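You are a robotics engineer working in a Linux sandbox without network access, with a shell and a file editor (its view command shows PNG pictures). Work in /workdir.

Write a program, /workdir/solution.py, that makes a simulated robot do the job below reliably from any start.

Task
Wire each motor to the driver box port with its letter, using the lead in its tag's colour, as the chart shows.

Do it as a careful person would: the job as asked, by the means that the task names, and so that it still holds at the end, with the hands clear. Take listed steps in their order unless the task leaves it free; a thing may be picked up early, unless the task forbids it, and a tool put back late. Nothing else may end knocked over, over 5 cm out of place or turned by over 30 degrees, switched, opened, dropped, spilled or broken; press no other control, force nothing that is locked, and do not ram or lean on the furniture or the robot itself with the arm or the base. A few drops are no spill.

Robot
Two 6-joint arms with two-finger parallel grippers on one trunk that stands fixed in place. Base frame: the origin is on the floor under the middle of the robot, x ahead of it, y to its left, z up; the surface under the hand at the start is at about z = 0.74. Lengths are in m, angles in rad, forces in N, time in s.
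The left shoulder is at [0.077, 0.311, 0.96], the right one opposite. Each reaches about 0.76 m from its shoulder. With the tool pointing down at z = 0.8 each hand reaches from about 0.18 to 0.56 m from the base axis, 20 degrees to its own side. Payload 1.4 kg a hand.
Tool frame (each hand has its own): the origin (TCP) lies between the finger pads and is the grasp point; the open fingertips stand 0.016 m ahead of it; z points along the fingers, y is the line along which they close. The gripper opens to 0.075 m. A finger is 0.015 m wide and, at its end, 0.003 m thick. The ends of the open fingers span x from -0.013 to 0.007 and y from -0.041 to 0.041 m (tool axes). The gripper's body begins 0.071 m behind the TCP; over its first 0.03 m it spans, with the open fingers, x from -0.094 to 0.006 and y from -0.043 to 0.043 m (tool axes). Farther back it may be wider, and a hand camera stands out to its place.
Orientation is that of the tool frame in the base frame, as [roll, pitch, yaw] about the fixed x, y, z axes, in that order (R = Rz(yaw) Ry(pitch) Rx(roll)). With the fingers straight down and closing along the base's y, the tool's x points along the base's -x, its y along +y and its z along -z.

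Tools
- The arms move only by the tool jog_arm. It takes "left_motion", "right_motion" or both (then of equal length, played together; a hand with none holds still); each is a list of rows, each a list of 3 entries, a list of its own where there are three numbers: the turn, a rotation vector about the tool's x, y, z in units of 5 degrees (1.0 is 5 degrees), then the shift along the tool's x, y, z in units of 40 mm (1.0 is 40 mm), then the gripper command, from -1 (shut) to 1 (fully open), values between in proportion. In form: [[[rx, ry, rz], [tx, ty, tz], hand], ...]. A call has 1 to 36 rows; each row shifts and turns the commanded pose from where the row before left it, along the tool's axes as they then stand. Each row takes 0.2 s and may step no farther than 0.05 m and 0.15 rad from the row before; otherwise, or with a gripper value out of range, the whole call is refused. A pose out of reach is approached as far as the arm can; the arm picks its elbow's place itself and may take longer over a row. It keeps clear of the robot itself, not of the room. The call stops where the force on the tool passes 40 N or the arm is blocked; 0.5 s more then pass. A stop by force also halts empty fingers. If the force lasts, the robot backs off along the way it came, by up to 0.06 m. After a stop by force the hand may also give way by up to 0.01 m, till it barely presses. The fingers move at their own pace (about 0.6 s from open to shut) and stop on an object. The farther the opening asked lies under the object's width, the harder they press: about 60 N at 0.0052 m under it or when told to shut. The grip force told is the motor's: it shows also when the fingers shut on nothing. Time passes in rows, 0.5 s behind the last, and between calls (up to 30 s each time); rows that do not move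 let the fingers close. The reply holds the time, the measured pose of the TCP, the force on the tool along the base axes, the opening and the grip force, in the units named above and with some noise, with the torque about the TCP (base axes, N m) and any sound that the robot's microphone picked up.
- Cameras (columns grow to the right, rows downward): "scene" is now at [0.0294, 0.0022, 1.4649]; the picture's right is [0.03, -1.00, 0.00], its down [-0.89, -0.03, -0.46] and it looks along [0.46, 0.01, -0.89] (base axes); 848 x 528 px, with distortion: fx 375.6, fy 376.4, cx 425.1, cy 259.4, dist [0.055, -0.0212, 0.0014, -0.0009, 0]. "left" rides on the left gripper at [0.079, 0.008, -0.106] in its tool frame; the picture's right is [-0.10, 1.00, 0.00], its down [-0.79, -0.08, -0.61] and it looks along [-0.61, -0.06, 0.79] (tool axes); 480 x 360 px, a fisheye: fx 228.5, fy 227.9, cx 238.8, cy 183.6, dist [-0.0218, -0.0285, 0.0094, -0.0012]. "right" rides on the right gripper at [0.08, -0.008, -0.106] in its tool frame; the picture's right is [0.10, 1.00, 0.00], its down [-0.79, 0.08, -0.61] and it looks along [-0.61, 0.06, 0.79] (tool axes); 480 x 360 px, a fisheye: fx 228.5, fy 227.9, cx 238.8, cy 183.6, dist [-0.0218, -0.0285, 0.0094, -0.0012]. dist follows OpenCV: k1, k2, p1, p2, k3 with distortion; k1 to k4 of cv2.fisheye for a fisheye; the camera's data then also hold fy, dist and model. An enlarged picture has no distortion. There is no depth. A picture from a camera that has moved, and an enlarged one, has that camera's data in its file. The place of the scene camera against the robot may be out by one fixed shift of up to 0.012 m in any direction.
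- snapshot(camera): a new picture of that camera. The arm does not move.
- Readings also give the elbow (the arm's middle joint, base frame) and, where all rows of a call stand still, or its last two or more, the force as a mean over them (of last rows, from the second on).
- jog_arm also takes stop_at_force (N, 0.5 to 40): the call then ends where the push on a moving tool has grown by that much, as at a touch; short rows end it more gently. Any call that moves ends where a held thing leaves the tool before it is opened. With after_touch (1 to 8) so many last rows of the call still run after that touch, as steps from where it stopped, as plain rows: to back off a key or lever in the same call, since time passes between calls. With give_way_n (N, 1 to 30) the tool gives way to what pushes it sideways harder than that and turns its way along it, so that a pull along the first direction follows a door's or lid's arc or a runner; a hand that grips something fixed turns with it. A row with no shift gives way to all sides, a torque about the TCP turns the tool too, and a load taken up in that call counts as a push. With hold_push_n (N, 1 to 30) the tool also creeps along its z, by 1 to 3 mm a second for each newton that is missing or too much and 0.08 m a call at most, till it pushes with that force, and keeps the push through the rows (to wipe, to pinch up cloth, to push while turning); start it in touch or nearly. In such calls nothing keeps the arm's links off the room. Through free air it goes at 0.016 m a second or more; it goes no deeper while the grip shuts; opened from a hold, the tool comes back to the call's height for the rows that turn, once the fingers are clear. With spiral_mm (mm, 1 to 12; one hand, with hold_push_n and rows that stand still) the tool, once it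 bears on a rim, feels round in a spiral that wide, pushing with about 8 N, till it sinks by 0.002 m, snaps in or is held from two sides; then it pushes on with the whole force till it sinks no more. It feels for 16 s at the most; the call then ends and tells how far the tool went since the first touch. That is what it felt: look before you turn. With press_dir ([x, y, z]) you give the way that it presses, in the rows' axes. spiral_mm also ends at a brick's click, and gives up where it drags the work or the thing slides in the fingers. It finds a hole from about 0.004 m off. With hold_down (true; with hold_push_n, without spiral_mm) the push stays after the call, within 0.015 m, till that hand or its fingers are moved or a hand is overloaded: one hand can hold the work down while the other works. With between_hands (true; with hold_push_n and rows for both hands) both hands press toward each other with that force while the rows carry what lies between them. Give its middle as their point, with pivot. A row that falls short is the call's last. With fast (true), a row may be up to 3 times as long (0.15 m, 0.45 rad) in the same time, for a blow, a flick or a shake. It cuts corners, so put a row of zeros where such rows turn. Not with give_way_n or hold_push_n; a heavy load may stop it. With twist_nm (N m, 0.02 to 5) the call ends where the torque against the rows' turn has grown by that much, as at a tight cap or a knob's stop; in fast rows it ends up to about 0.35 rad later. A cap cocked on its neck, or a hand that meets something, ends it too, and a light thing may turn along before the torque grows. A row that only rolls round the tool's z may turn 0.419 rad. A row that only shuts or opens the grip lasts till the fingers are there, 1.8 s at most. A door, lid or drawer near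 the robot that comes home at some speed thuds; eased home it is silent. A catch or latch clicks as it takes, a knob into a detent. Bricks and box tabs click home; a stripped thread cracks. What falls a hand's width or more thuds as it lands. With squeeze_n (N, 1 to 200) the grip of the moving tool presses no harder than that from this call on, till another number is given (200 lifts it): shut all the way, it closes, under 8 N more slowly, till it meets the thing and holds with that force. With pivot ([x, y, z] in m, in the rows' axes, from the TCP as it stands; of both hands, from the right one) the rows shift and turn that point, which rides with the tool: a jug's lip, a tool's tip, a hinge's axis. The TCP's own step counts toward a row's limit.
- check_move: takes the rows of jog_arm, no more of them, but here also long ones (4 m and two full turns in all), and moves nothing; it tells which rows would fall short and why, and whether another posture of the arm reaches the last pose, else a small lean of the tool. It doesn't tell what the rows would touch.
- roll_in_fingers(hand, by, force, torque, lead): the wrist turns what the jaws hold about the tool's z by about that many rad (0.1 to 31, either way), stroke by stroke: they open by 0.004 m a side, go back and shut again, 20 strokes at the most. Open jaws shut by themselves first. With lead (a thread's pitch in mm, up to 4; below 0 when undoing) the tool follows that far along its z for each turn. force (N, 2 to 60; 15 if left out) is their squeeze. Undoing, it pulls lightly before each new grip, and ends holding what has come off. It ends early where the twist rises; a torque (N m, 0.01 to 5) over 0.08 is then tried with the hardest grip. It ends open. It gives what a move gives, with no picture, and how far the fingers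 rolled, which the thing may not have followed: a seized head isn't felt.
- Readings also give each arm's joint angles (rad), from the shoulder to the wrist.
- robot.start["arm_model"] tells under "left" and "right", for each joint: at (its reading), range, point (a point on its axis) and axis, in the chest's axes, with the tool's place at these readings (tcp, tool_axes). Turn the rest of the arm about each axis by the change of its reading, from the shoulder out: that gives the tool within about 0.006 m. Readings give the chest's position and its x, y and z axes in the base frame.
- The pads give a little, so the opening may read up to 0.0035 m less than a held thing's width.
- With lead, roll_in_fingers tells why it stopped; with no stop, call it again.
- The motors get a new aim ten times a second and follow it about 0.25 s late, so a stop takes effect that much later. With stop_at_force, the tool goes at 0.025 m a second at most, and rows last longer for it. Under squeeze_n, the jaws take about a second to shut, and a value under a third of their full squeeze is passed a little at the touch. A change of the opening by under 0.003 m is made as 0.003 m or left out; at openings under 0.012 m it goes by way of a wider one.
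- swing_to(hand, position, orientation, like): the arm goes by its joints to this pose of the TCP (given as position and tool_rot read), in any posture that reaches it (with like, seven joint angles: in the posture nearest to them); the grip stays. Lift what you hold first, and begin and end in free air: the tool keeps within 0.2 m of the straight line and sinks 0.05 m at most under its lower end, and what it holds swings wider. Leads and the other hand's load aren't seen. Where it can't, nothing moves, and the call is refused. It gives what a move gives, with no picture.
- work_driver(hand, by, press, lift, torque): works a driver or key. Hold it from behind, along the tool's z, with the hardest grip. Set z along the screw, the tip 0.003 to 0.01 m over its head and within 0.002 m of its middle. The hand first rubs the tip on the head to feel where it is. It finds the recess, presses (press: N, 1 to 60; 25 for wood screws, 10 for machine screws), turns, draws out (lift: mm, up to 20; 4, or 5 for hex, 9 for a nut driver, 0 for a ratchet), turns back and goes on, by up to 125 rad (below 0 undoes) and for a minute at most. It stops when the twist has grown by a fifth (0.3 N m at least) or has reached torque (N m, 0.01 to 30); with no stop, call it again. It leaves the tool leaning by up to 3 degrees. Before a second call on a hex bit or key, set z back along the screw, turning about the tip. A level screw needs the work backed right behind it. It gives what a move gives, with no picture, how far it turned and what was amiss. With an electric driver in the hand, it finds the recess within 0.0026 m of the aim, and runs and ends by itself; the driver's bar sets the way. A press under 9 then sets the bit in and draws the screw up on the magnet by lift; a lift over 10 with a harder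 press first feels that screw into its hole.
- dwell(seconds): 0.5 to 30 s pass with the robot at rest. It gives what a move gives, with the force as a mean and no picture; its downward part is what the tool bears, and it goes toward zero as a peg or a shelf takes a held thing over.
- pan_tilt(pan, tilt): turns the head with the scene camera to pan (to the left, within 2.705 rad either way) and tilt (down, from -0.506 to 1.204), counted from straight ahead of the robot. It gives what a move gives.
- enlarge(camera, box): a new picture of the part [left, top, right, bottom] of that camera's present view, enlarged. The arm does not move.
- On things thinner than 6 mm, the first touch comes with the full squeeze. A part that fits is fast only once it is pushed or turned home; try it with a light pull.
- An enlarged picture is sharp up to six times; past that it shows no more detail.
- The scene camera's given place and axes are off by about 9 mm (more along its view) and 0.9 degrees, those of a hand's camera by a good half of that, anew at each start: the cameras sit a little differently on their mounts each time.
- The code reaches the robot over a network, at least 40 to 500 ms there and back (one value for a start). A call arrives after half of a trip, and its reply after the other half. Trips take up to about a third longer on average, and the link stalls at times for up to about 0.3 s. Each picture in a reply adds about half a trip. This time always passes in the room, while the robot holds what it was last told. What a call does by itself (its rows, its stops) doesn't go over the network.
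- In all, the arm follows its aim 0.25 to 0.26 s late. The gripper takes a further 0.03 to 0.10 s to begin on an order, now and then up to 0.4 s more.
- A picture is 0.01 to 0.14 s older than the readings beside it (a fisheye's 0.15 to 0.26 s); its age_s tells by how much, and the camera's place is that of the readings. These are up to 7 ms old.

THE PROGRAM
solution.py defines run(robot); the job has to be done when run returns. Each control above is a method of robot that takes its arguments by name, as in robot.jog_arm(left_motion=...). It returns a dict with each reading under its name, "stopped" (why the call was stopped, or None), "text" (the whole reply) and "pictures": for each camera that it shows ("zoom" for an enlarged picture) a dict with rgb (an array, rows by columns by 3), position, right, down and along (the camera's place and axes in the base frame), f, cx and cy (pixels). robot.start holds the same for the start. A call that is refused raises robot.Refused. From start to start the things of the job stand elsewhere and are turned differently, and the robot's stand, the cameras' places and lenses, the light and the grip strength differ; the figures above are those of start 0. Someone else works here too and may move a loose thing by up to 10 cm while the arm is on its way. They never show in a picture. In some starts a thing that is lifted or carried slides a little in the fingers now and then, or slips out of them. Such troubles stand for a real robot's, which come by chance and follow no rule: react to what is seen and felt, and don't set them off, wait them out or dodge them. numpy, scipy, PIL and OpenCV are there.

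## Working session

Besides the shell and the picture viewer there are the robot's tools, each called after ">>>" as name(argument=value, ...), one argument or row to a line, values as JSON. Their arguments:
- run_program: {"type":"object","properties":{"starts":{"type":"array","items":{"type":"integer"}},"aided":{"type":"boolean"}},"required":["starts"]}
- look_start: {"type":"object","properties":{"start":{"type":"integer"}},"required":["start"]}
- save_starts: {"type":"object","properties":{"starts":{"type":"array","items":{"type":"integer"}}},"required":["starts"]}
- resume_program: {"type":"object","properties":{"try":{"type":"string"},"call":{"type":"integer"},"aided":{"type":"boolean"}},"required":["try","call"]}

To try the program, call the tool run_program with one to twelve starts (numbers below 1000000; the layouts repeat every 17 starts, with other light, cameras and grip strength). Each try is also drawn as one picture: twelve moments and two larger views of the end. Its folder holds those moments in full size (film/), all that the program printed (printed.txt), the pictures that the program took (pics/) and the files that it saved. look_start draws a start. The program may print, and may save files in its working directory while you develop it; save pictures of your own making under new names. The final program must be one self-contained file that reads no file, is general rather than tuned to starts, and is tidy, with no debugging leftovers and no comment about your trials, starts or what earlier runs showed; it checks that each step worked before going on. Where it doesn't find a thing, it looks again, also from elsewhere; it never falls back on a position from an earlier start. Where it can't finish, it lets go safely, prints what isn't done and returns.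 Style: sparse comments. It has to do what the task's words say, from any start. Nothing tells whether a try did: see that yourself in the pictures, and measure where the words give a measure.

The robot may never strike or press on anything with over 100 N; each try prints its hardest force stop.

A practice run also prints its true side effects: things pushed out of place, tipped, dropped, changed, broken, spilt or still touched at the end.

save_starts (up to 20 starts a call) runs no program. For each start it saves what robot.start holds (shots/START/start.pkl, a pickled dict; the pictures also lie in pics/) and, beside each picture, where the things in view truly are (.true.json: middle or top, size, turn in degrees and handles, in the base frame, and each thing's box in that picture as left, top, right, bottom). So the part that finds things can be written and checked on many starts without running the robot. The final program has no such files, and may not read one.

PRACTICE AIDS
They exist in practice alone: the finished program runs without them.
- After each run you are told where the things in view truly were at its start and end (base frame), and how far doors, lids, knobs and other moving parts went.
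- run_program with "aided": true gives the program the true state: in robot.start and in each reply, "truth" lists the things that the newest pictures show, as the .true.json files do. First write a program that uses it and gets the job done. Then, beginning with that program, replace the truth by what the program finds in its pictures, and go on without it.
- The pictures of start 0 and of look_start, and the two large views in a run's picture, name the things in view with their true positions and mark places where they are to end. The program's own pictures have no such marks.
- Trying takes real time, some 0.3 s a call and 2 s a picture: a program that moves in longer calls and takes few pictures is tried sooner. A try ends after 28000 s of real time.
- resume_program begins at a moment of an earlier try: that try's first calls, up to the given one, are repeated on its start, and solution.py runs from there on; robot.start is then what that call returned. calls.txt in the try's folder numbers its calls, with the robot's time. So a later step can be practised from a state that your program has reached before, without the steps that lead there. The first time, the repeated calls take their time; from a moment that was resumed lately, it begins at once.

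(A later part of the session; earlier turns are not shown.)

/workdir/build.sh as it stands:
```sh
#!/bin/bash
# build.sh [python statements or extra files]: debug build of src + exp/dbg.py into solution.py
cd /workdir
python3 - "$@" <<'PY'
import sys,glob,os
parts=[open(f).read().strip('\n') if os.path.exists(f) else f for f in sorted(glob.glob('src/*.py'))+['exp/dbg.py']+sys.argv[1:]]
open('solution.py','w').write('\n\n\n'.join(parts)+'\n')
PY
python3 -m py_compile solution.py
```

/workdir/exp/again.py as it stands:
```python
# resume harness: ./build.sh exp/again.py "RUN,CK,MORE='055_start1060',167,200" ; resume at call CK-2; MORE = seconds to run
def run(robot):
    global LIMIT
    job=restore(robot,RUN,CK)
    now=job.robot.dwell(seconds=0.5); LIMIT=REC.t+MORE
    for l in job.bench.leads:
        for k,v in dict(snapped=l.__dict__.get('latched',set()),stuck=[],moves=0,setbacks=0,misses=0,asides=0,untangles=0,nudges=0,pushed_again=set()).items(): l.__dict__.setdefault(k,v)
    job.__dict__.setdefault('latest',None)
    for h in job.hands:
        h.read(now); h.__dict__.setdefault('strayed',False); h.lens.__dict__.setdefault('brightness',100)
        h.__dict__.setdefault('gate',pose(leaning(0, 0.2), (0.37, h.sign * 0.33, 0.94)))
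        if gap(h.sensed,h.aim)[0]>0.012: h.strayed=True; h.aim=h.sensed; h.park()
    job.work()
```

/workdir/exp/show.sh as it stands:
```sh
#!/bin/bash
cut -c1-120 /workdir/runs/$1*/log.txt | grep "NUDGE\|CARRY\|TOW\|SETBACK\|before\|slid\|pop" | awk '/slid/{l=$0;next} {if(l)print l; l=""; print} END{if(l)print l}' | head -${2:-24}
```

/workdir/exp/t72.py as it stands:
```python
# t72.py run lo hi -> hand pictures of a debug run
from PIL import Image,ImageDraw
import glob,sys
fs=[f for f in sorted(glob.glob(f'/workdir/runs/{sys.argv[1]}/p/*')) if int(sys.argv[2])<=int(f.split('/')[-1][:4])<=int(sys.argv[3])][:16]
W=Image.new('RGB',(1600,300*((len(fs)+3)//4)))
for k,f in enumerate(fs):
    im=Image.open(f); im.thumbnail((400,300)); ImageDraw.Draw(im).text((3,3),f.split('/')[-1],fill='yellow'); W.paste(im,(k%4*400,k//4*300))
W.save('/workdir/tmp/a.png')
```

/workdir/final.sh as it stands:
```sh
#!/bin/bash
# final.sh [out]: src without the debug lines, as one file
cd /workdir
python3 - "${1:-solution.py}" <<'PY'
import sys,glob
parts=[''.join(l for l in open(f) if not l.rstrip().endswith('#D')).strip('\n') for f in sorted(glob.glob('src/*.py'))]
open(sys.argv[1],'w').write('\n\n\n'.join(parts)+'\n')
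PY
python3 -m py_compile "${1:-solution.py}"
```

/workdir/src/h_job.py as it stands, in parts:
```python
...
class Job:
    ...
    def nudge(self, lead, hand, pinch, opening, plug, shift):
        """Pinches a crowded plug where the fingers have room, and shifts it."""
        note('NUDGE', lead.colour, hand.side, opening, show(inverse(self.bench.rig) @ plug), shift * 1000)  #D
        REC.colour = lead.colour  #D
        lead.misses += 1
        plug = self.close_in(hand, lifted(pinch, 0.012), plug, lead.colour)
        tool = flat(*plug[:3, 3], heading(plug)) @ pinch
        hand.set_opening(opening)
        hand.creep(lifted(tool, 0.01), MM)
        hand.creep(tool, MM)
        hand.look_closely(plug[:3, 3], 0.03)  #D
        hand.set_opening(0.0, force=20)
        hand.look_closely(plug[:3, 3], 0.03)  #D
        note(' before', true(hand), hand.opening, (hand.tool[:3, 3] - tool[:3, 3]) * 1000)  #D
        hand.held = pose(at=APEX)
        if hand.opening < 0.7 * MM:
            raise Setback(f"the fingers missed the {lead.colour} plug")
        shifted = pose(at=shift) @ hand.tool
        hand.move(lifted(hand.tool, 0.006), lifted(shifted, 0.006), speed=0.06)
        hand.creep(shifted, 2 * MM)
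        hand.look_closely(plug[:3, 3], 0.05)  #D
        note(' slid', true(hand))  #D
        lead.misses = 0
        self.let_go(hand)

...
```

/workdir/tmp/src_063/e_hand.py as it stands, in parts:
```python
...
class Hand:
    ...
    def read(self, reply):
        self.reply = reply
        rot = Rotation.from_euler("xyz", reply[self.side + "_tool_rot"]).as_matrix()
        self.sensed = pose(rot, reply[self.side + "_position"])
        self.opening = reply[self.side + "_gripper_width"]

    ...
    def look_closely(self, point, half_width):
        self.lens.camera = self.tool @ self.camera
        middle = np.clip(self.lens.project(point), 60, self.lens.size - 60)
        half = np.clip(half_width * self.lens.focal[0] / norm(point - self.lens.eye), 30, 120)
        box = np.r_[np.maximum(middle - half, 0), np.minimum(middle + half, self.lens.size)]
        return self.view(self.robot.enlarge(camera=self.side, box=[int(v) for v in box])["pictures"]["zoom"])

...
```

View /workdir/tmp/a.png

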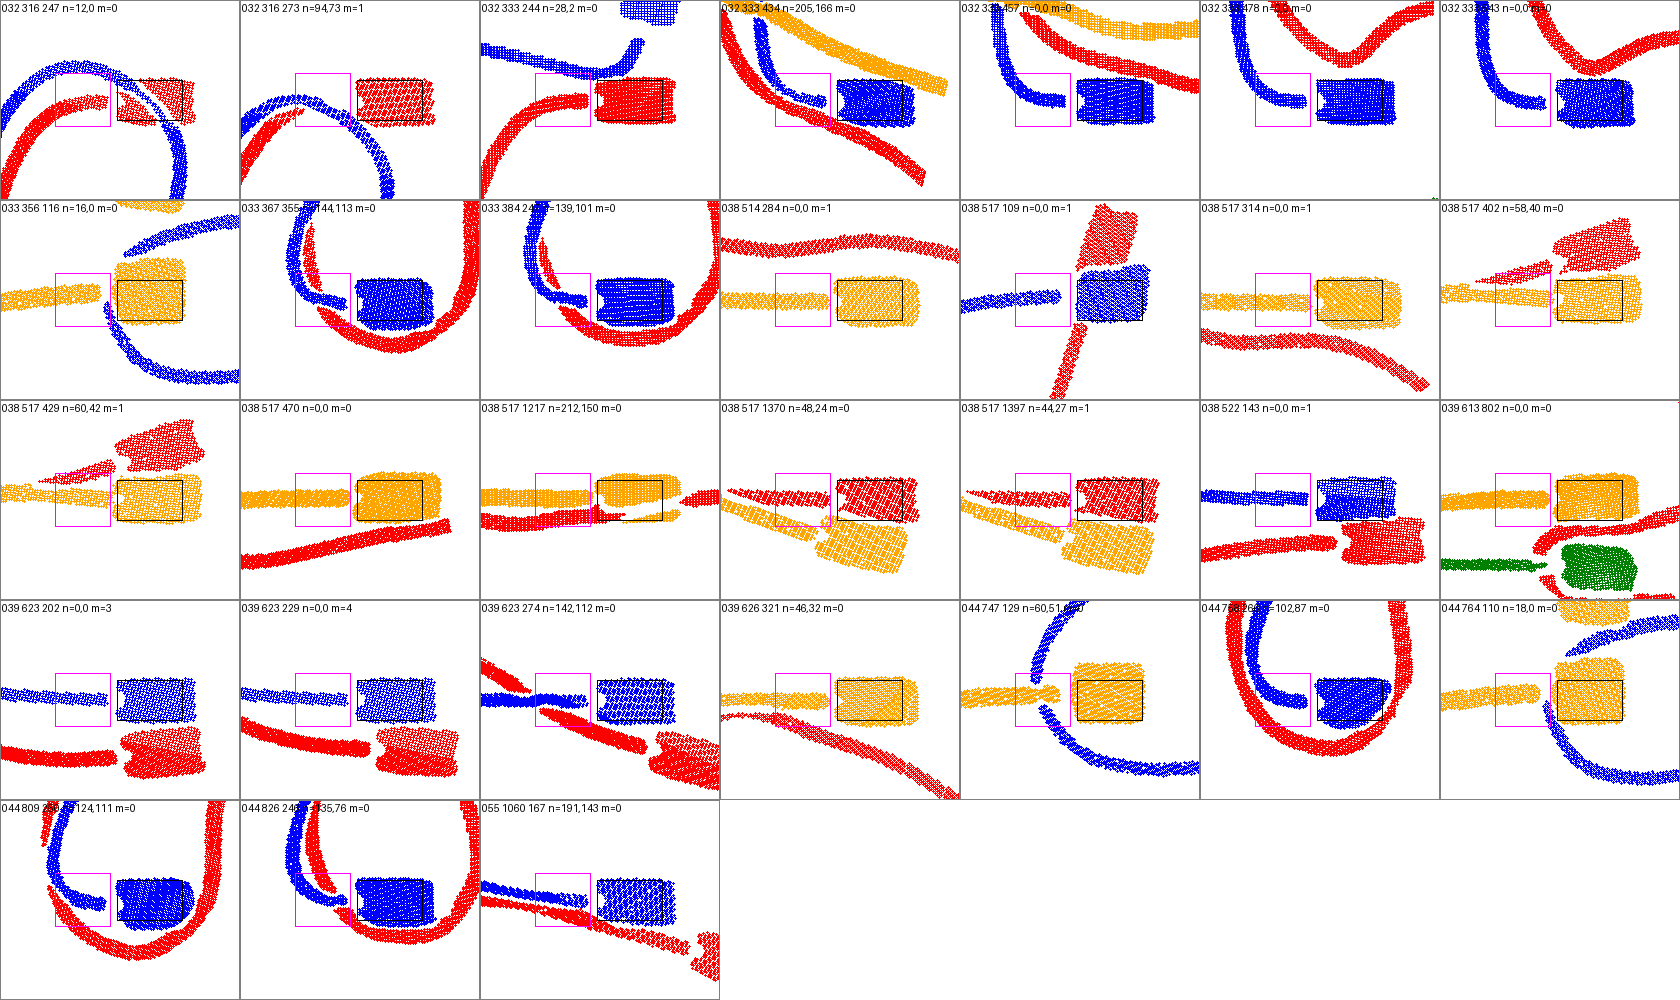

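```bash
cd /workdir; ./build.sh exp/again.py "RUN,CK,MORE='055_start1043',167,130"; ls runs | tail -5
```

```text
063_start1213
063_start1217
063_start1234
064_start1162
065_start1162
```

>>> resume_program(
  try="053_start1043",
  call=203,
  aided=true,
)

```text
start 1043: the program ran to its end; ended at 412 s after 142 calls; force stops 0; side effects: none; picture: runs/066_start1043/film.png
truly, at the start (base frame, m): red lead middle [0.512, -0.297, 0.744]; red plug middle [0.609, -0.266, 0.746], turned -89.0 degrees; red plug middle [0.613, -0.318, 0.746], turned -85.0 degrees; yellow lead middle [0.446, 0.399, 0.743]; yellow plug middle [0.526, 0.465, 0.746], turned -68.0 degrees; yellow plug middle [0.549, 0.409, 0.746], turned -68.0 degrees; green lead middle [0.484, -0.358, 0.744]; green plug middle [0.556, -0.432, 0.746], turned -119.0 degrees; green plug middle [0.586, -0.379, 0.747], turned -118.0 degrees; blue lead middle [0.558, 0.284, 0.743]; blue plug middle [0.664, 0.265, 0.746], turned -75.0 degrees; blue plug middle [0.649, 0.322, 0.746], turned -75.0 degrees
truly, at the end (base frame, m): red lead middle [0.412, 0.119, 0.759]; red plug middle [0.497, 0.22, 0.776], turned -90.0 degrees; red plug middle [0.497, 0.019, 0.776], turned -90.0 degrees; yellow lead middle [0.446, 0.399, 0.743]; yellow plug middle [0.526, 0.465, 0.746], turned -68.0 degrees; yellow plug middle [0.549, 0.409, 0.746], turned -68.0 degrees; green lead middle [0.395, -0.448, 0.743]; green plug middle [0.514, -0.443, 0.746], turned -64.0 degrees; green plug middle [0.399, -0.32, 0.746], turned -16.0 degrees; blue lead middle [0.414, -0.114, 0.761]; blue plug middle [0.497, -0.22, 0.776], turned -90.0 degrees; blue plug middle [0.497, -0.019, 0.776], turned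 -90.0 degrees
```

```bash
cd /workdir && exp/show.sh 066 ; ls runs/066*/p | head -30 | tr '\n' ' '
```

```text
[171 266s] NUDGE blue left 0.0125 [-43.3  95.6   6.5] [ 0.   0.  14.6] [-6.8 25.1  0. ]
[187 283s]  before TRUE [466.  96. 746.] -74.0 90 0.0029 [-1.7 -0.2 -1.1]
[191 286s]  slid TRUE [458. 118. 747.] -74.0 93
[197 293s] CARRY blue left -0.019 [-51.  117.9   6.5] [ 0.   0.  25.3] [-51.  117.9  55. ] [ 0.   0.  25.3] [-80.   1.  
[234 336s] CARRY blue right -0.22 [-21.  -71.5   6.5] [ 0.   0.  -3.4] [-21.  -71.5  55. ] [ 0.   0.  -3.4] [ -80. -200.
[275 376s] CARRY red left 0.22 [-39.9  79.4   6.5] [ 0.   0.  12.6] [-39.9  79.4  55. ] [ 0.   0.  12.6] [-80. 200.  55.
0169_scene.jpg 0170_scene.jpg 0173_left.jpg 0175_left.jpg 0177_left.jpg 0179_left.jpg 0185_left.jpg 0187_left.jpg 0191_left.jpg 0195_scene.jpg 0196_scene.jpg 0199_left.jpg 0201_left.jpg 0203_left.jpg 0206_left.jpg 0208_left.jpg 0209_left.jpg 0212_left.jpg 0215_left.jpg 0217_left.jpg 0219_left.jpg 0221_left.jpg 0232_scene.jpg 0233_scene.jpg 0236_right.jpg 0238_right.jpg 0240_right.jpg 0243_right.jpg 0245_right.jpg 0246_right.jpg 
```

```bash
cd /workdir && python3 exp/t72.py 066_start1043 173 203
```

```text
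(no output)
```

View /workdir/tmp/a.png

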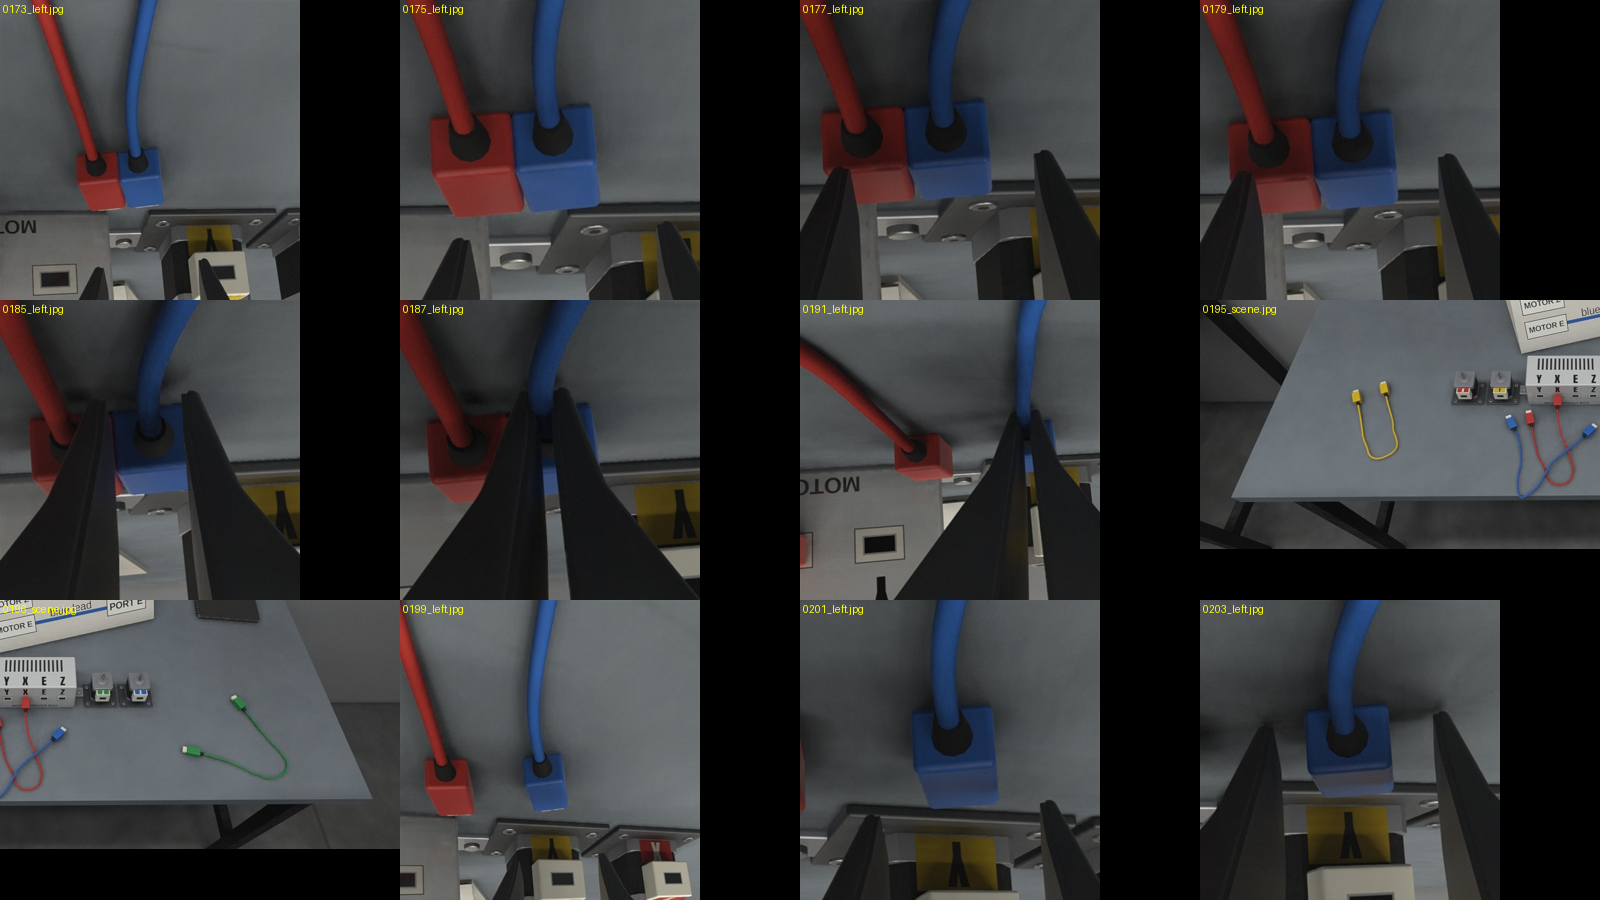

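```bash
cd /workdir; python3 - <<'E'
import re
p='src/h_job.py'; s=open(p).read()
s=s.replace("        hand.look_closely(plug[:3, 3], 0.03)  #D\n","").replace("        hand.look_closely(plug[:3, 3], 0.05)  #D\n","")
open(p,'w').write(s)
E
./build.sh exp/again.py "RUN,CK,MORE='055_start1060',167,130"
```

```text
(no output)
```

>>> resume_program(
  try="055_start1060",
  call=165,
  aided=true,
)

```text
start 1060: the program ran to its end; ended at 397 s after 115 calls; force stops 0; side effects: none; picture: runs/067_start1060/film.png
truly, at the start (base frame, m): red lead middle [0.512, -0.297, 0.744]; red plug middle [0.609, -0.266, 0.746], turned -89.0 degrees; red plug middle [0.613, -0.318, 0.746], turned -85.0 degrees; yellow lead middle [0.446, 0.399, 0.743]; yellow plug middle [0.526, 0.465, 0.746], turned -68.0 degrees; yellow plug middle [0.549, 0.409, 0.746], turned -68.0 degrees; green lead middle [0.484, -0.358, 0.744]; green plug middle [0.556, -0.432, 0.746], turned -119.0 degrees; green plug middle [0.586, -0.379, 0.747], turned -118.0 degrees; blue lead middle [0.558, 0.284, 0.743]; blue plug middle [0.664, 0.265, 0.746], turned -75.0 degrees; blue plug middle [0.649, 0.322, 0.746], turned -75.0 degrees
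truly, at the end (base frame, m): red lead middle [0.388, 0.01, 0.752]; red plug middle [0.456, 0.075, 0.746], turned -67.0 degrees; red plug middle [0.497, 0.019, 0.776], turned -90.0 degrees; yellow lead middle [0.446, 0.399, 0.743]; yellow plug middle [0.526, 0.465, 0.746], turned -68.0 degrees; yellow plug middle [0.549, 0.409, 0.746], turned -68.0 degrees; green lead middle [0.394, -0.45, 0.743]; green plug middle [0.512, -0.444, 0.746], turned -63.0 degrees; green plug middle [0.404, -0.324, 0.746], turned -17.0 degrees; blue lead middle [0.413, -0.115, 0.761]; blue plug middle [0.497, -0.22, 0.776], turned -90.0 degrees; blue plug middle [0.497, -0.02, 0.776], turned -89.0 degrees
```

```bash
cd /workdir && exp/show.sh 067; ./build.sh exp/again.py "RUN,CK,MORE='044_start826',246,130"
```

```text
[171 248s] CARRY blue right None [-57.6 -23.7   6.5] [ 0.   0.  -2.3] [-57.6 -23.7  55. ] [ 0.   0.  -2.3] [-80. -66.  5
[189 274s] NUDGE blue left 0.025 [-89.9  82.2   6.5] [ 0.   0.  31.6] [-0.9 26.   0. ]
[202 293s]  before TRUE [420.  82. 747.] -59.0 90 0.0152 [ 0.5 -0.1 -0.2]
[205 297s]  slid TRUE [417. 105. 747.] -59.0 90
[211 303s] CARRY blue left -0.019 [-93.5 104.1   6.5] [ 0.  0. 39.] [-93.5 104.1  55. ] [ 0.  0. 39.] [-80.   1.  55.] [
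[250 354s] CARRY blue right -0.22 [-47.7 -86.8   6.5] [ 0.   0.  -4.1] [-47.7 -86.8  55. ] [ 0.   0.  -4.1] [ -80. -200.
```

>>> resume_program(
  try="044_start826",
  call=244,
  aided=true,
)

```text
start 826: the program ran to its end; ended at 499 s after 137 calls; force stops 0; side effects: none; picture: runs/068_start826/film.png
truly, at the start (base frame, m): red lead middle [0.567, -0.348, 0.743]; red plug middle [0.663, -0.306, 0.746], turned -119.0 degrees; red plug middle [0.633, -0.358, 0.746], turned -119.0 degrees; yellow lead middle [0.41, 0.277, 0.743]; yellow plug middle [0.493, 0.341, 0.746], turned -70.0 degrees; yellow plug middle [0.514, 0.284, 0.746], turned -70.0 degrees; green lead middle [0.464, -0.456, 0.743]; green plug middle [0.522, -0.541, 0.746], turned -129.0 degrees; green plug middle [0.56, -0.494, 0.746], turned -129.0 degrees; blue lead middle [0.511, 0.161, 0.744]; blue plug middle [0.563, 0.072, 0.746], turned -88.0 degrees; blue plug middle [0.561, 0.132, 0.746], turned -88.0 degrees
truly, at the end (base frame, m): red lead middle [0.368, 0.005, 0.759]; red plug middle [0.447, 0.12, 0.776], turned -90.0 degrees; red plug middle [0.447, -0.081, 0.776], turned -90.0 degrees; yellow lead middle [0.326, 0.02, 0.751]; yellow plug middle [0.343, 0.164, 0.746], turned -21.0 degrees; yellow plug middle [0.447, -0.043, 0.776], turned -90.0 degrees; green lead middle [0.366, -0.57, 0.743]; green plug middle [0.475, -0.567, 0.746], turned -71.0 degrees; green plug middle [0.435, -0.489, 0.746], turned -61.0 degrees; blue lead middle [0.376, -0.199, 0.76]; blue plug middle [0.447, -0.32, 0.776], turned -90.0 degrees; blue plug middle [0.447, -0.119, 0.776], turned -90.0 degrees
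```

```bash
cd /workdir && exp/show.sh 068
```

```text
[250 347s] NUDGE blue right 0.025 [-79.3 -68.5   6.5] [ 0.   0.  -1.1] [13.4 22.3  0. ]
[260 360s]  before TRUE [ 381. -168.  747.] -91.0 90 0.0148 [-0.2 -0.6  0.1]
[263 364s]  slid TRUE [ 396. -148.  747.] -91.0 90
[269 370s] CARRY blue right -0.22 [-65.9 -57.8   6.5] [0.  0.  2.9] [-65.9 -57.8  55. ] [0.  0.  2.9] [ -80. -200.   55.
[311 413s] CARRY red left 0.22 [-62.9  79.9   6.5] [ 0.   0.  17.6] [-62.9  79.9  55. ] [ 0.   0.  17.6] [-80. 200.  55.
[347 452s] CARRY yellow left 0.057 [-98.9 438.5   6.5] [  0.    0.  -44.7] [-98.9 438.5  55. ] [  0.    0.  -44.7] [-80.
```

```bash
cd /workdir; ./final.sh tmp/f.py; awk 'length>120{print FILENAME": "FNR": "length}' tmp/f.py; grep -n "note(\|#D\|REC\|LIMIT\|STRICT\|checkpoint" tmp/f.py; rm -rf tmp/src_069; cp -r src tmp/src_069; ./build.sh; python3 -c "print([(s,s%17) for s in (1247,1264,1281,1298,1315,1332,1251,1268,1285,1256,1257,1243)])"
```

```text
[(1247, 6), (1264, 6), (1281, 6), (1298, 6), (1315, 6), (1332, 6), (1251, 10), (1268, 10), (1285, 10), (1256, 15), (1257, 16), (1243, 2)]
```

>>> run_program(
  starts=[1247,1264,1281,1298,1315,1332,1251,1268,1285,1256,1257,1243],
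  aided=true,
)

```text
start 1247: the program ran to its end; ended at 573 s after 410 calls; force stops 0; side effects: none; picture: runs/069_start1247/film.png
truly, at the start (base frame, m): red lead middle [0.512, -0.297, 0.744]; red plug middle [0.609, -0.266, 0.746], turned -89.0 degrees; red plug middle [0.613, -0.318, 0.746], turned -85.0 degrees; yellow lead middle [0.446, 0.399, 0.743]; yellow plug middle [0.526, 0.465, 0.746], turned -68.0 degrees; yellow plug middle [0.549, 0.409, 0.746], turned -68.0 degrees; green lead middle [0.484, -0.358, 0.744]; green plug middle [0.556, -0.432, 0.746], turned -119.0 degrees; green plug middle [0.586, -0.379, 0.747], turned -118.0 degrees; blue lead middle [0.558, 0.284, 0.743]; blue plug middle [0.664, 0.265, 0.746], turned -75.0 degrees; blue plug middle [0.649, 0.322, 0.746], turned -75.0 degrees
truly, at the end (base frame, m): red lead middle [0.412, 0.119, 0.759]; red plug middle [0.497, 0.22, 0.776], turned -90.0 degrees; red plug middle [0.497, 0.019, 0.776], turned -90.0 degrees; yellow lead middle [0.4, 0.099, 0.759]; yellow plug middle [0.497, 0.142, 0.776], turned -90.0 degrees; yellow plug middle [0.497, 0.057, 0.776], turned -90.0 degrees; green lead middle [0.4, -0.099, 0.758]; green plug middle [0.497, -0.142, 0.776], turned -90.0 degrees; green plug middle [0.497, -0.057, 0.776], turned -90.0 degrees; blue lead middle [0.413, -0.115, 0.759]; blue plug middle [0.497, -0.22, 0.776], turned -90.0 degrees; blue plug middle [0.497, -0.019, 0.776], turned -90.0 degrees

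start 1264: the program ran to its end; ended at 565 s after 476 calls; force stops 0; side effects: none; picture: runs/069_start1264/film.png
truly, at the start (base frame, m): red lead middle [0.512, -0.297, 0.744]; red plug middle [0.609, -0.266, 0.746], turned -89.0 degrees; red plug middle [0.613, -0.318, 0.746], turned -85.0 degrees; yellow lead middle [0.446, 0.399, 0.743]; yellow plug middle [0.526, 0.465, 0.746], turned -68.0 degrees; yellow plug middle [0.549, 0.409, 0.746], turned -68.0 degrees; green lead middle [0.484, -0.358, 0.744]; green plug middle [0.556, -0.432, 0.746], turned -119.0 degrees; green plug middle [0.586, -0.379, 0.747], turned -118.0 degrees; blue lead middle [0.558, 0.284, 0.743]; blue plug middle [0.664, 0.265, 0.746], turned -75.0 degrees; blue plug middle [0.649, 0.322, 0.746], turned -75.0 degrees
truly, at the end (base frame, m): red lead middle [0.412, 0.119, 0.758]; red plug middle [0.497, 0.22, 0.776], turned -90.0 degrees; red plug middle [0.497, 0.019, 0.776], turned -91.0 degrees; yellow lead middle [0.4, 0.1, 0.759]; yellow plug middle [0.497, 0.142, 0.776], turned -90.0 degrees; yellow plug middle [0.497, 0.057, 0.776], turned -90.0 degrees; green lead middle [0.4, -0.099, 0.759]; green plug middle [0.497, -0.142, 0.776], turned -90.0 degrees; green plug middle [0.497, -0.057, 0.776], turned -90.0 degrees; blue lead middle [0.413, -0.114, 0.76]; blue plug middle [0.497, -0.22, 0.776], turned -90.0 degrees; blue plug middle [0.497, -0.019, 0.776], turned -90.0 degrees

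start 1281: the program ran to its end; ended at 540 s after 433 calls; force stops 0; side effects: none; picture: runs/069_start1281/film.png
truly, at the start (base frame, m): red lead middle [0.512, -0.297, 0.744]; red plug middle [0.609, -0.266, 0.746], turned -89.0 degrees; red plug middle [0.613, -0.318, 0.746], turned -85.0 degrees; yellow lead middle [0.446, 0.399, 0.743]; yellow plug middle [0.526, 0.465, 0.746], turned -68.0 degrees; yellow plug middle [0.549, 0.409, 0.746], turned -68.0 degrees; green lead middle [0.484, -0.358, 0.744]; green plug middle [0.556, -0.432, 0.746], turned -119.0 degrees; green plug middle [0.586, -0.379, 0.747], turned -118.0 degrees; blue lead middle [0.558, 0.284, 0.743]; blue plug middle [0.664, 0.265, 0.746], turned -75.0 degrees; blue plug middle [0.649, 0.322, 0.746], turned -75.0 degrees
truly, at the end (base frame, m): red lead middle [0.412, 0.119, 0.759]; red plug middle [0.497, 0.22, 0.776], turned -90.0 degrees; red plug middle [0.497, 0.019, 0.776], turned -90.0 degrees; yellow lead middle [0.4, 0.099, 0.759]; yellow plug middle [0.497, 0.142, 0.776], turned -90.0 degrees; yellow plug middle [0.497, 0.057, 0.776], turned -90.0 degrees; green lead middle [0.4, -0.099, 0.759]; green plug middle [0.497, -0.142, 0.776], turned -90.0 degrees; green plug middle [0.497, -0.057, 0.776], turned -90.0 degrees; blue lead middle [0.413, -0.115, 0.759]; blue plug middle [0.497, -0.22, 0.776], turned -90.0 degrees; blue plug middle [0.497, -0.019, 0.776], turned -90.0 degrees

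start 1298: the program ran to its end; ended at 554 s after 419 calls; force stops 0; side effects: none; picture: runs/069_start1298/film.png
truly, at the start (base frame, m): red lead middle [0.512, -0.297, 0.744]; red plug middle [0.609, -0.266, 0.746], turned -89.0 degrees; red plug middle [0.613, -0.318, 0.746], turned -85.0 degrees; yellow lead middle [0.446, 0.399, 0.743]; yellow plug middle [0.526, 0.465, 0.746], turned -68.0 degrees; yellow plug middle [0.549, 0.409, 0.746], turned -68.0 degrees; green lead middle [0.484, -0.358, 0.744]; green plug middle [0.556, -0.432, 0.746], turned -119.0 degrees; green plug middle [0.586, -0.379, 0.747], turned -118.0 degrees; blue lead middle [0.558, 0.284, 0.743]; blue plug middle [0.664, 0.265, 0.746], turned -75.0 degrees; blue plug middle [0.649, 0.322, 0.746], turned -75.0 degrees
truly, at the end (base frame, m): red lead middle [0.412, 0.119, 0.759]; red plug middle [0.497, 0.22, 0.776], turned -90.0 degrees; red plug middle [0.497, 0.019, 0.776], turned -90.0 degrees; yellow lead middle [0.4, 0.1, 0.759]; yellow plug middle [0.497, 0.142, 0.776], turned -90.0 degrees; yellow plug middle [0.497, 0.057, 0.776], turned -90.0 degrees; green lead middle [0.4, -0.099, 0.759]; green plug middle [0.497, -0.142, 0.776], turned -90.0 degrees; green plug middle [0.497, -0.057, 0.776], turned -90.0 degrees; blue lead middle [0.412, -0.115, 0.759]; blue plug middle [0.497, -0.22, 0.776], turned -90.0 degrees; blue plug middle [0.497, -0.019, 0.776], turned -90.0 degrees

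start 1315: the program ran to its end; ended at 520 s after 449 calls; force stops 0; side effects: none; picture: runs/069_start1315/film.png
truly, at the start (base frame, m): red lead middle [0.512, -0.297, 0.744]; red plug middle [0.609, -0.266, 0.746], turned -89.0 degrees; red plug middle [0.613, -0.318, 0.746], turned -85.0 degrees; yellow lead middle [0.446, 0.399, 0.743]; yellow plug middle [0.526, 0.465, 0.746], turned -68.0 degrees; yellow plug middle [0.549, 0.409, 0.746], turned -68.0 degrees; green lead middle [0.484, -0.358, 0.744]; green plug middle [0.556, -0.432, 0.746], turned -119.0 degrees; green plug middle [0.586, -0.379, 0.747], turned -118.0 degrees; blue lead middle [0.558, 0.284, 0.743]; blue plug middle [0.664, 0.265, 0.746], turned -75.0 degrees; blue plug middle [0.649, 0.322, 0.746], turned -75.0 degrees
truly, at the end (base frame, m): red lead middle [0.412, 0.119, 0.759]; red plug middle [0.497, 0.22, 0.776], turned -90.0 degrees; red plug middle [0.497, 0.019, 0.776], turned -90.0 degrees; yellow lead middle [0.4, 0.1, 0.759]; yellow plug middle [0.497, 0.142, 0.776], turned -90.0 degrees; yellow plug middle [0.497, 0.057, 0.776], turned -90.0 degrees; green lead middle [0.4, -0.099, 0.759]; green plug middle [0.497, -0.142, 0.776], turned -90.0 degrees; green plug middle [0.497, -0.057, 0.776], turned -90.0 degrees; blue lead middle [0.414, -0.114, 0.76]; blue plug middle [0.497, -0.22, 0.776], turned -90.0 degrees; blue plug middle [0.497, -0.019, 0.776], turned -90.0 degrees

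start 1332: the program ran to its end; ended at 674 s after 415 calls; force stops 0; side effects: none; picture: runs/069_start1332/film.png
truly, at the start (base frame, m): red lead middle [0.512, -0.297, 0.744]; red plug middle [0.609, -0.266, 0.746], turned -89.0 degrees; red plug middle [0.613, -0.318, 0.746], turned -85.0 degrees; yellow lead middle [0.446, 0.399, 0.743]; yellow plug middle [0.526, 0.465, 0.746], turned -68.0 degrees; yellow plug middle [0.549, 0.409, 0.746], turned -68.0 degrees; green lead middle [0.484, -0.358, 0.744]; green plug middle [0.556, -0.432, 0.746], turned -119.0 degrees; green plug middle [0.586, -0.379, 0.747], turned -118.0 degrees; blue lead middle [0.558, 0.284, 0.743]; blue plug middle [0.664, 0.265, 0.746], turned -75.0 degrees; blue plug middle [0.649, 0.322, 0.746], turned -75.0 degrees
truly, at the end (base frame, m): red lead middle [0.412, 0.119, 0.759]; red plug middle [0.497, 0.22, 0.776], turned -90.0 degrees; red plug middle [0.497, 0.019, 0.776], turned -90.0 degrees; yellow lead middle [0.4, 0.099, 0.759]; yellow plug middle [0.497, 0.142, 0.776], turned -90.0 degrees; yellow plug middle [0.497, 0.057, 0.776], turned -90.0 degrees; green lead middle [0.4, -0.099, 0.759]; green plug middle [0.497, -0.142, 0.776], turned -90.0 degrees; green plug middle [0.497, -0.057, 0.776], turned -90.0 degrees; blue lead middle [0.413, -0.114, 0.76]; blue plug middle [0.497, -0.22, 0.776], turned -90.0 degrees; blue plug middle [0.497, -0.019, 0.776], turned -90.0 degrees

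start 1251: the program ran to its end; ended at 632 s after 503 calls; force stops 0; side effects: none; picture: runs/069_start1251/film.png
truly, at the start (base frame, m): red lead middle [0.567, -0.348, 0.743]; red plug middle [0.663, -0.306, 0.746], turned -119.0 degrees; red plug middle [0.633, -0.358, 0.746], turned -119.0 degrees; yellow lead middle [0.41, 0.277, 0.743]; yellow plug middle [0.493, 0.341, 0.746], turned -70.0 degrees; yellow plug middle [0.514, 0.284, 0.746], turned -70.0 degrees; green lead middle [0.464, -0.456, 0.743]; green plug middle [0.522, -0.541, 0.746], turned -129.0 degrees; green plug middle [0.56, -0.494, 0.746], turned -129.0 degrees; blue lead middle [0.511, 0.161, 0.744]; blue plug middle [0.563, 0.072, 0.746], turned -88.0 degrees; blue plug middle [0.561, 0.132, 0.746], turned -88.0 degrees
truly, at the end (base frame, m): red lead middle [0.368, 0.005, 0.759]; red plug middle [0.447, 0.12, 0.776], turned -90.0 degrees; red plug middle [0.447, -0.081, 0.776], turned -90.0 degrees; yellow lead middle [0.35, 0.0, 0.758]; yellow plug middle [0.447, 0.042, 0.776], turned -90.0 degrees; yellow plug middle [0.447, -0.043, 0.775], turned -90.0 degrees; green lead middle [0.35, -0.201, 0.759]; green plug middle [0.447, -0.242, 0.776], turned -90.0 degrees; green plug middle [0.447, -0.157, 0.776], turned -90.0 degrees; blue lead middle [0.376, -0.199, 0.76]; blue plug middle [0.447, -0.32, 0.776], turned -90.0 degrees; blue plug middle [0.447, -0.119, 0.776], turned -90.0 degrees

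start 1268: the program ran to its end; ended at 603 s after 446 calls; force stops 0; side effects: none; picture: runs/069_start1268/film.png
truly, at the start (base frame, m): red lead middle [0.567, -0.348, 0.743]; red plug middle [0.663, -0.306, 0.746], turned -119.0 degrees; red plug middle [0.633, -0.358, 0.746], turned -119.0 degrees; yellow lead middle [0.41, 0.277, 0.743]; yellow plug middle [0.493, 0.341, 0.746], turned -70.0 degrees; yellow plug middle [0.514, 0.284, 0.746], turned -70.0 degrees; green lead middle [0.464, -0.456, 0.743]; green plug middle [0.522, -0.541, 0.746], turned -129.0 degrees; green plug middle [0.56, -0.494, 0.746], turned -129.0 degrees; blue lead middle [0.511, 0.161, 0.744]; blue plug middle [0.563, 0.072, 0.746], turned -88.0 degrees; blue plug middle [0.561, 0.132, 0.746], turned -88.0 degrees
truly, at the end (base frame, m): red lead middle [0.368, 0.005, 0.759]; red plug middle [0.447, 0.12, 0.776], turned -90.0 degrees; red plug middle [0.447, -0.081, 0.776], turned -90.0 degrees; yellow lead middle [0.35, -0.002, 0.759]; yellow plug middle [0.447, 0.042, 0.776], turned -90.0 degrees; yellow plug middle [0.447, -0.043, 0.776], turned -90.0 degrees; green lead middle [0.35, -0.201, 0.759]; green plug middle [0.447, -0.242, 0.776], turned -90.0 degrees; green plug middle [0.447, -0.157, 0.776], turned -90.0 degrees; blue lead middle [0.376, -0.199, 0.76]; blue plug middle [0.447, -0.32, 0.776], turned -90.0 degrees; blue plug middle [0.447, -0.119, 0.776], turned -90.0 degrees

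start 1285: the program ran to its end; ended at 555 s after 418 calls; force stops 0; side effects: none; picture: runs/069_start1285/film.png
truly, at the start (base frame, m): red lead middle [0.567, -0.348, 0.743]; red plug middle [0.663, -0.306, 0.746], turned -119.0 degrees; red plug middle [0.633, -0.358, 0.746], turned -119.0 degrees; yellow lead middle [0.41, 0.277, 0.743]; yellow plug middle [0.493, 0.341, 0.746], turned -70.0 degrees; yellow plug middle [0.514, 0.284, 0.746], turned -70.0 degrees; green lead middle [0.464, -0.456, 0.743]; green plug middle [0.522, -0.541, 0.746], turned -129.0 degrees; green plug middle [0.56, -0.494, 0.746], turned -129.0 degrees; blue lead middle [0.511, 0.161, 0.744]; blue plug middle [0.563, 0.072, 0.746], turned -88.0 degrees; blue plug middle [0.561, 0.132, 0.746], turned -88.0 degrees
truly, at the end (base frame, m): red lead middle [0.368, 0.005, 0.759]; red plug middle [0.447, 0.12, 0.776], turned -90.0 degrees; red plug middle [0.447, -0.081, 0.776], turned -90.0 degrees; yellow lead middle [0.35, -0.002, 0.759]; yellow plug middle [0.447, 0.042, 0.776], turned -90.0 degrees; yellow plug middle [0.447, -0.043, 0.776], turned -90.0 degrees; green lead middle [0.35, -0.201, 0.759]; green plug middle [0.447, -0.242, 0.776], turned -90.0 degrees; green plug middle [0.447, -0.157, 0.776], turned -90.0 degrees; blue lead middle [0.376, -0.2, 0.76]; blue plug middle [0.447, -0.32, 0.776], turned -90.0 degrees; blue plug middle [0.447, -0.119, 0.776], turned -90.0 degrees

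start 1256: the program ran to its end; ended at 599 s after 460 calls; force stops 0; side effects: none; picture: runs/069_start1256/film.png
truly, at the start (base frame, m): red lead middle [0.537, -0.317, 0.744]; red plug middle [0.613, -0.248, 0.746], turned -64.0 degrees; red plug middle [0.639, -0.302, 0.746], turned -64.0 degrees; yellow lead middle [0.436, 0.363, 0.743]; yellow plug middle [0.54, 0.366, 0.746], turned -105.0 degrees; yellow plug middle [0.524, 0.308, 0.746], turned -105.0 degrees; green lead middle [0.485, -0.355, 0.743]; green plug middle [0.586, -0.373, 0.746], turned -83.0 degrees; green plug middle [0.579, -0.313, 0.746], turned -83.0 degrees; blue lead middle [0.566, 0.351, 0.745]; blue plug middle [0.667, 0.321, 0.746], turned -84.0 degrees; blue plug middle [0.66, 0.381, 0.746], turned -84.0 degrees
truly, at the end (base frame, m): red lead middle [0.412, 0.119, 0.759]; red plug middle [0.497, 0.22, 0.776], turned -90.0 degrees; red plug middle [0.497, 0.019, 0.776], turned -90.0 degrees; yellow lead middle [0.4, 0.098, 0.759]; yellow plug middle [0.497, 0.142, 0.776], turned -90.0 degrees; yellow plug middle [0.497, 0.057, 0.776], turned -90.0 degrees; green lead middle [0.4, -0.099, 0.758]; green plug middle [0.497, -0.142, 0.776], turned -90.0 degrees; green plug middle [0.497, -0.057, 0.776], turned -90.0 degrees; blue lead middle [0.412, -0.116, 0.757]; blue plug middle [0.497, -0.22, 0.776], turned -91.0 degrees; blue plug middle [0.497, -0.019, 0.776], turned -90.0 degrees

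start 1257: the program ran to its end; ended at 505 s after 394 calls; force stops 0; side effects: none; picture: runs/069_start1257/film.png
truly, at the start (base frame, m): red lead middle [0.499, -0.329, 0.744]; red plug middle [0.607, -0.307, 0.746], turned -116.0 degrees; red plug middle [0.58, -0.361, 0.746], turned -116.0 degrees; yellow lead middle [0.362, 0.322, 0.744]; yellow plug middle [0.464, 0.32, 0.746], turned -108.0 degrees; yellow plug middle [0.448, 0.263, 0.747], turned -110.0 degrees; green lead middle [0.485, -0.4, 0.743]; green plug middle [0.559, -0.472, 0.746], turned -118.0 degrees; green plug middle [0.586, -0.419, 0.746], turned -118.0 degrees; blue lead middle [0.431, 0.287, 0.743]; blue plug middle [0.535, 0.286, 0.746], turned -108.0 degrees
truly, at the end (base frame, m): red lead middle [0.366, 0.058, 0.759]; red plug middle [0.447, 0.17, 0.776], turned -90.0 degrees; red plug middle [0.447, -0.031, 0.776], turned -90.0 degrees; yellow lead middle [0.35, 0.048, 0.759]; yellow plug middle [0.447, 0.092, 0.776], turned -90.0 degrees; yellow plug middle [0.447, 0.007, 0.776], turned -90.0 degrees; green lead middle [0.35, -0.148, 0.759]; green plug middle [0.447, -0.192, 0.776], turned -90.0 degrees; green plug middle [0.447, -0.107, 0.776], turned -90.0 degrees; blue lead middle [0.362, -0.169, 0.759]; blue plug middle [0.447, -0.27, 0.776], turned -91.0 degrees; blue plug middle [0.447, -0.069, 0.776], turned -90.0 degrees

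start 1243: the program ran to its end; ended at 452 s after 401 calls; force stops 0; side effects: none; picture: runs/069_start1243/film.png
truly, at the start (base frame, m): red lead middle [0.566, -0.311, 0.743]; red plug middle [0.669, -0.287, 0.746], turned -127.0 degrees; red plug middle [0.632, -0.335, 0.746], turned -127.0 degrees; yellow lead middle [0.421, 0.391, 0.743]; yellow plug middle [0.522, 0.414, 0.746], turned -94.0 degrees; yellow plug middle [0.518, 0.354, 0.746], turned -94.0 degrees; green lead middle [0.365, -0.513, 0.743]; green plug middle [0.463, -0.478, 0.746], turned -53.0 degrees; green plug middle [0.427, -0.43, 0.746], turned -53.0 degrees; blue lead middle [0.398, 0.274, 0.743]; blue plug middle [0.497, 0.245, 0.746], turned -89.0 degrees; blue plug middle [0.497, 0.305, 0.746], turned -89.0 degrees
truly, at the end (base frame, m): red lead middle [0.367, 0.057, 0.759]; red plug middle [0.447, 0.17, 0.776], turned -90.0 degrees; red plug middle [0.447, -0.031, 0.776], turned -92.0 degrees; yellow lead middle [0.35, 0.05, 0.759]; yellow plug middle [0.447, 0.092, 0.776], turned -90.0 degrees; yellow plug middle [0.447, 0.007, 0.776], turned -90.0 degrees; green lead middle [0.35, -0.149, 0.759]; green plug middle [0.447, -0.192, 0.776], turned -90.0 degrees; green plug middle [0.447, -0.107, 0.776], turned -90.0 degrees; blue lead middle [0.362, -0.169, 0.759]; blue plug middle [0.447, -0.27, 0.776], turned -91.0 degrees; blue plug middle [0.447, -0.069, 0.776], turned -90.0 degrees
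```

```bash
cd /workdir; for d in runs/069_*; do echo "$d nudges=$(grep -c NUDGE $d/log.txt) setbacks=$(grep -c SETBACK $d/log.txt) moves=$(grep -c 'CARRY\|TOW' $d/log.txt)"; grep -h "SETBACK\|NUDGE" $d/log.txt | cut -c1-110; done
```

```text
runs/069_start1243 nudges=0 setbacks=0 moves=13
runs/069_start1247 nudges=0 setbacks=0 moves=15
runs/069_start1251 nudges=0 setbacks=0 moves=20
runs/069_start1256 nudges=0 setbacks=0 moves=16
runs/069_start1257 nudges=0 setbacks=0 moves=14
runs/069_start1264 nudges=0 setbacks=0 moves=16
runs/069_start1268 nudges=0 setbacks=0 moves=18
runs/069_start1281 nudges=0 setbacks=0 moves=15
runs/069_start1285 nudges=0 setbacks=0 moves=15
runs/069_start1298 nudges=0 setbacks=0 moves=15
runs/069_start1315 nudges=1 setbacks=0 moves=16
[184 237s] NUDGE blue left 0.0125 [-51.1 102.8   6.5] [ 0.   0.  21.1] [-9.3 24.3  0. ]
runs/069_start1332 nudges=0 setbacks=0 moves=15
```

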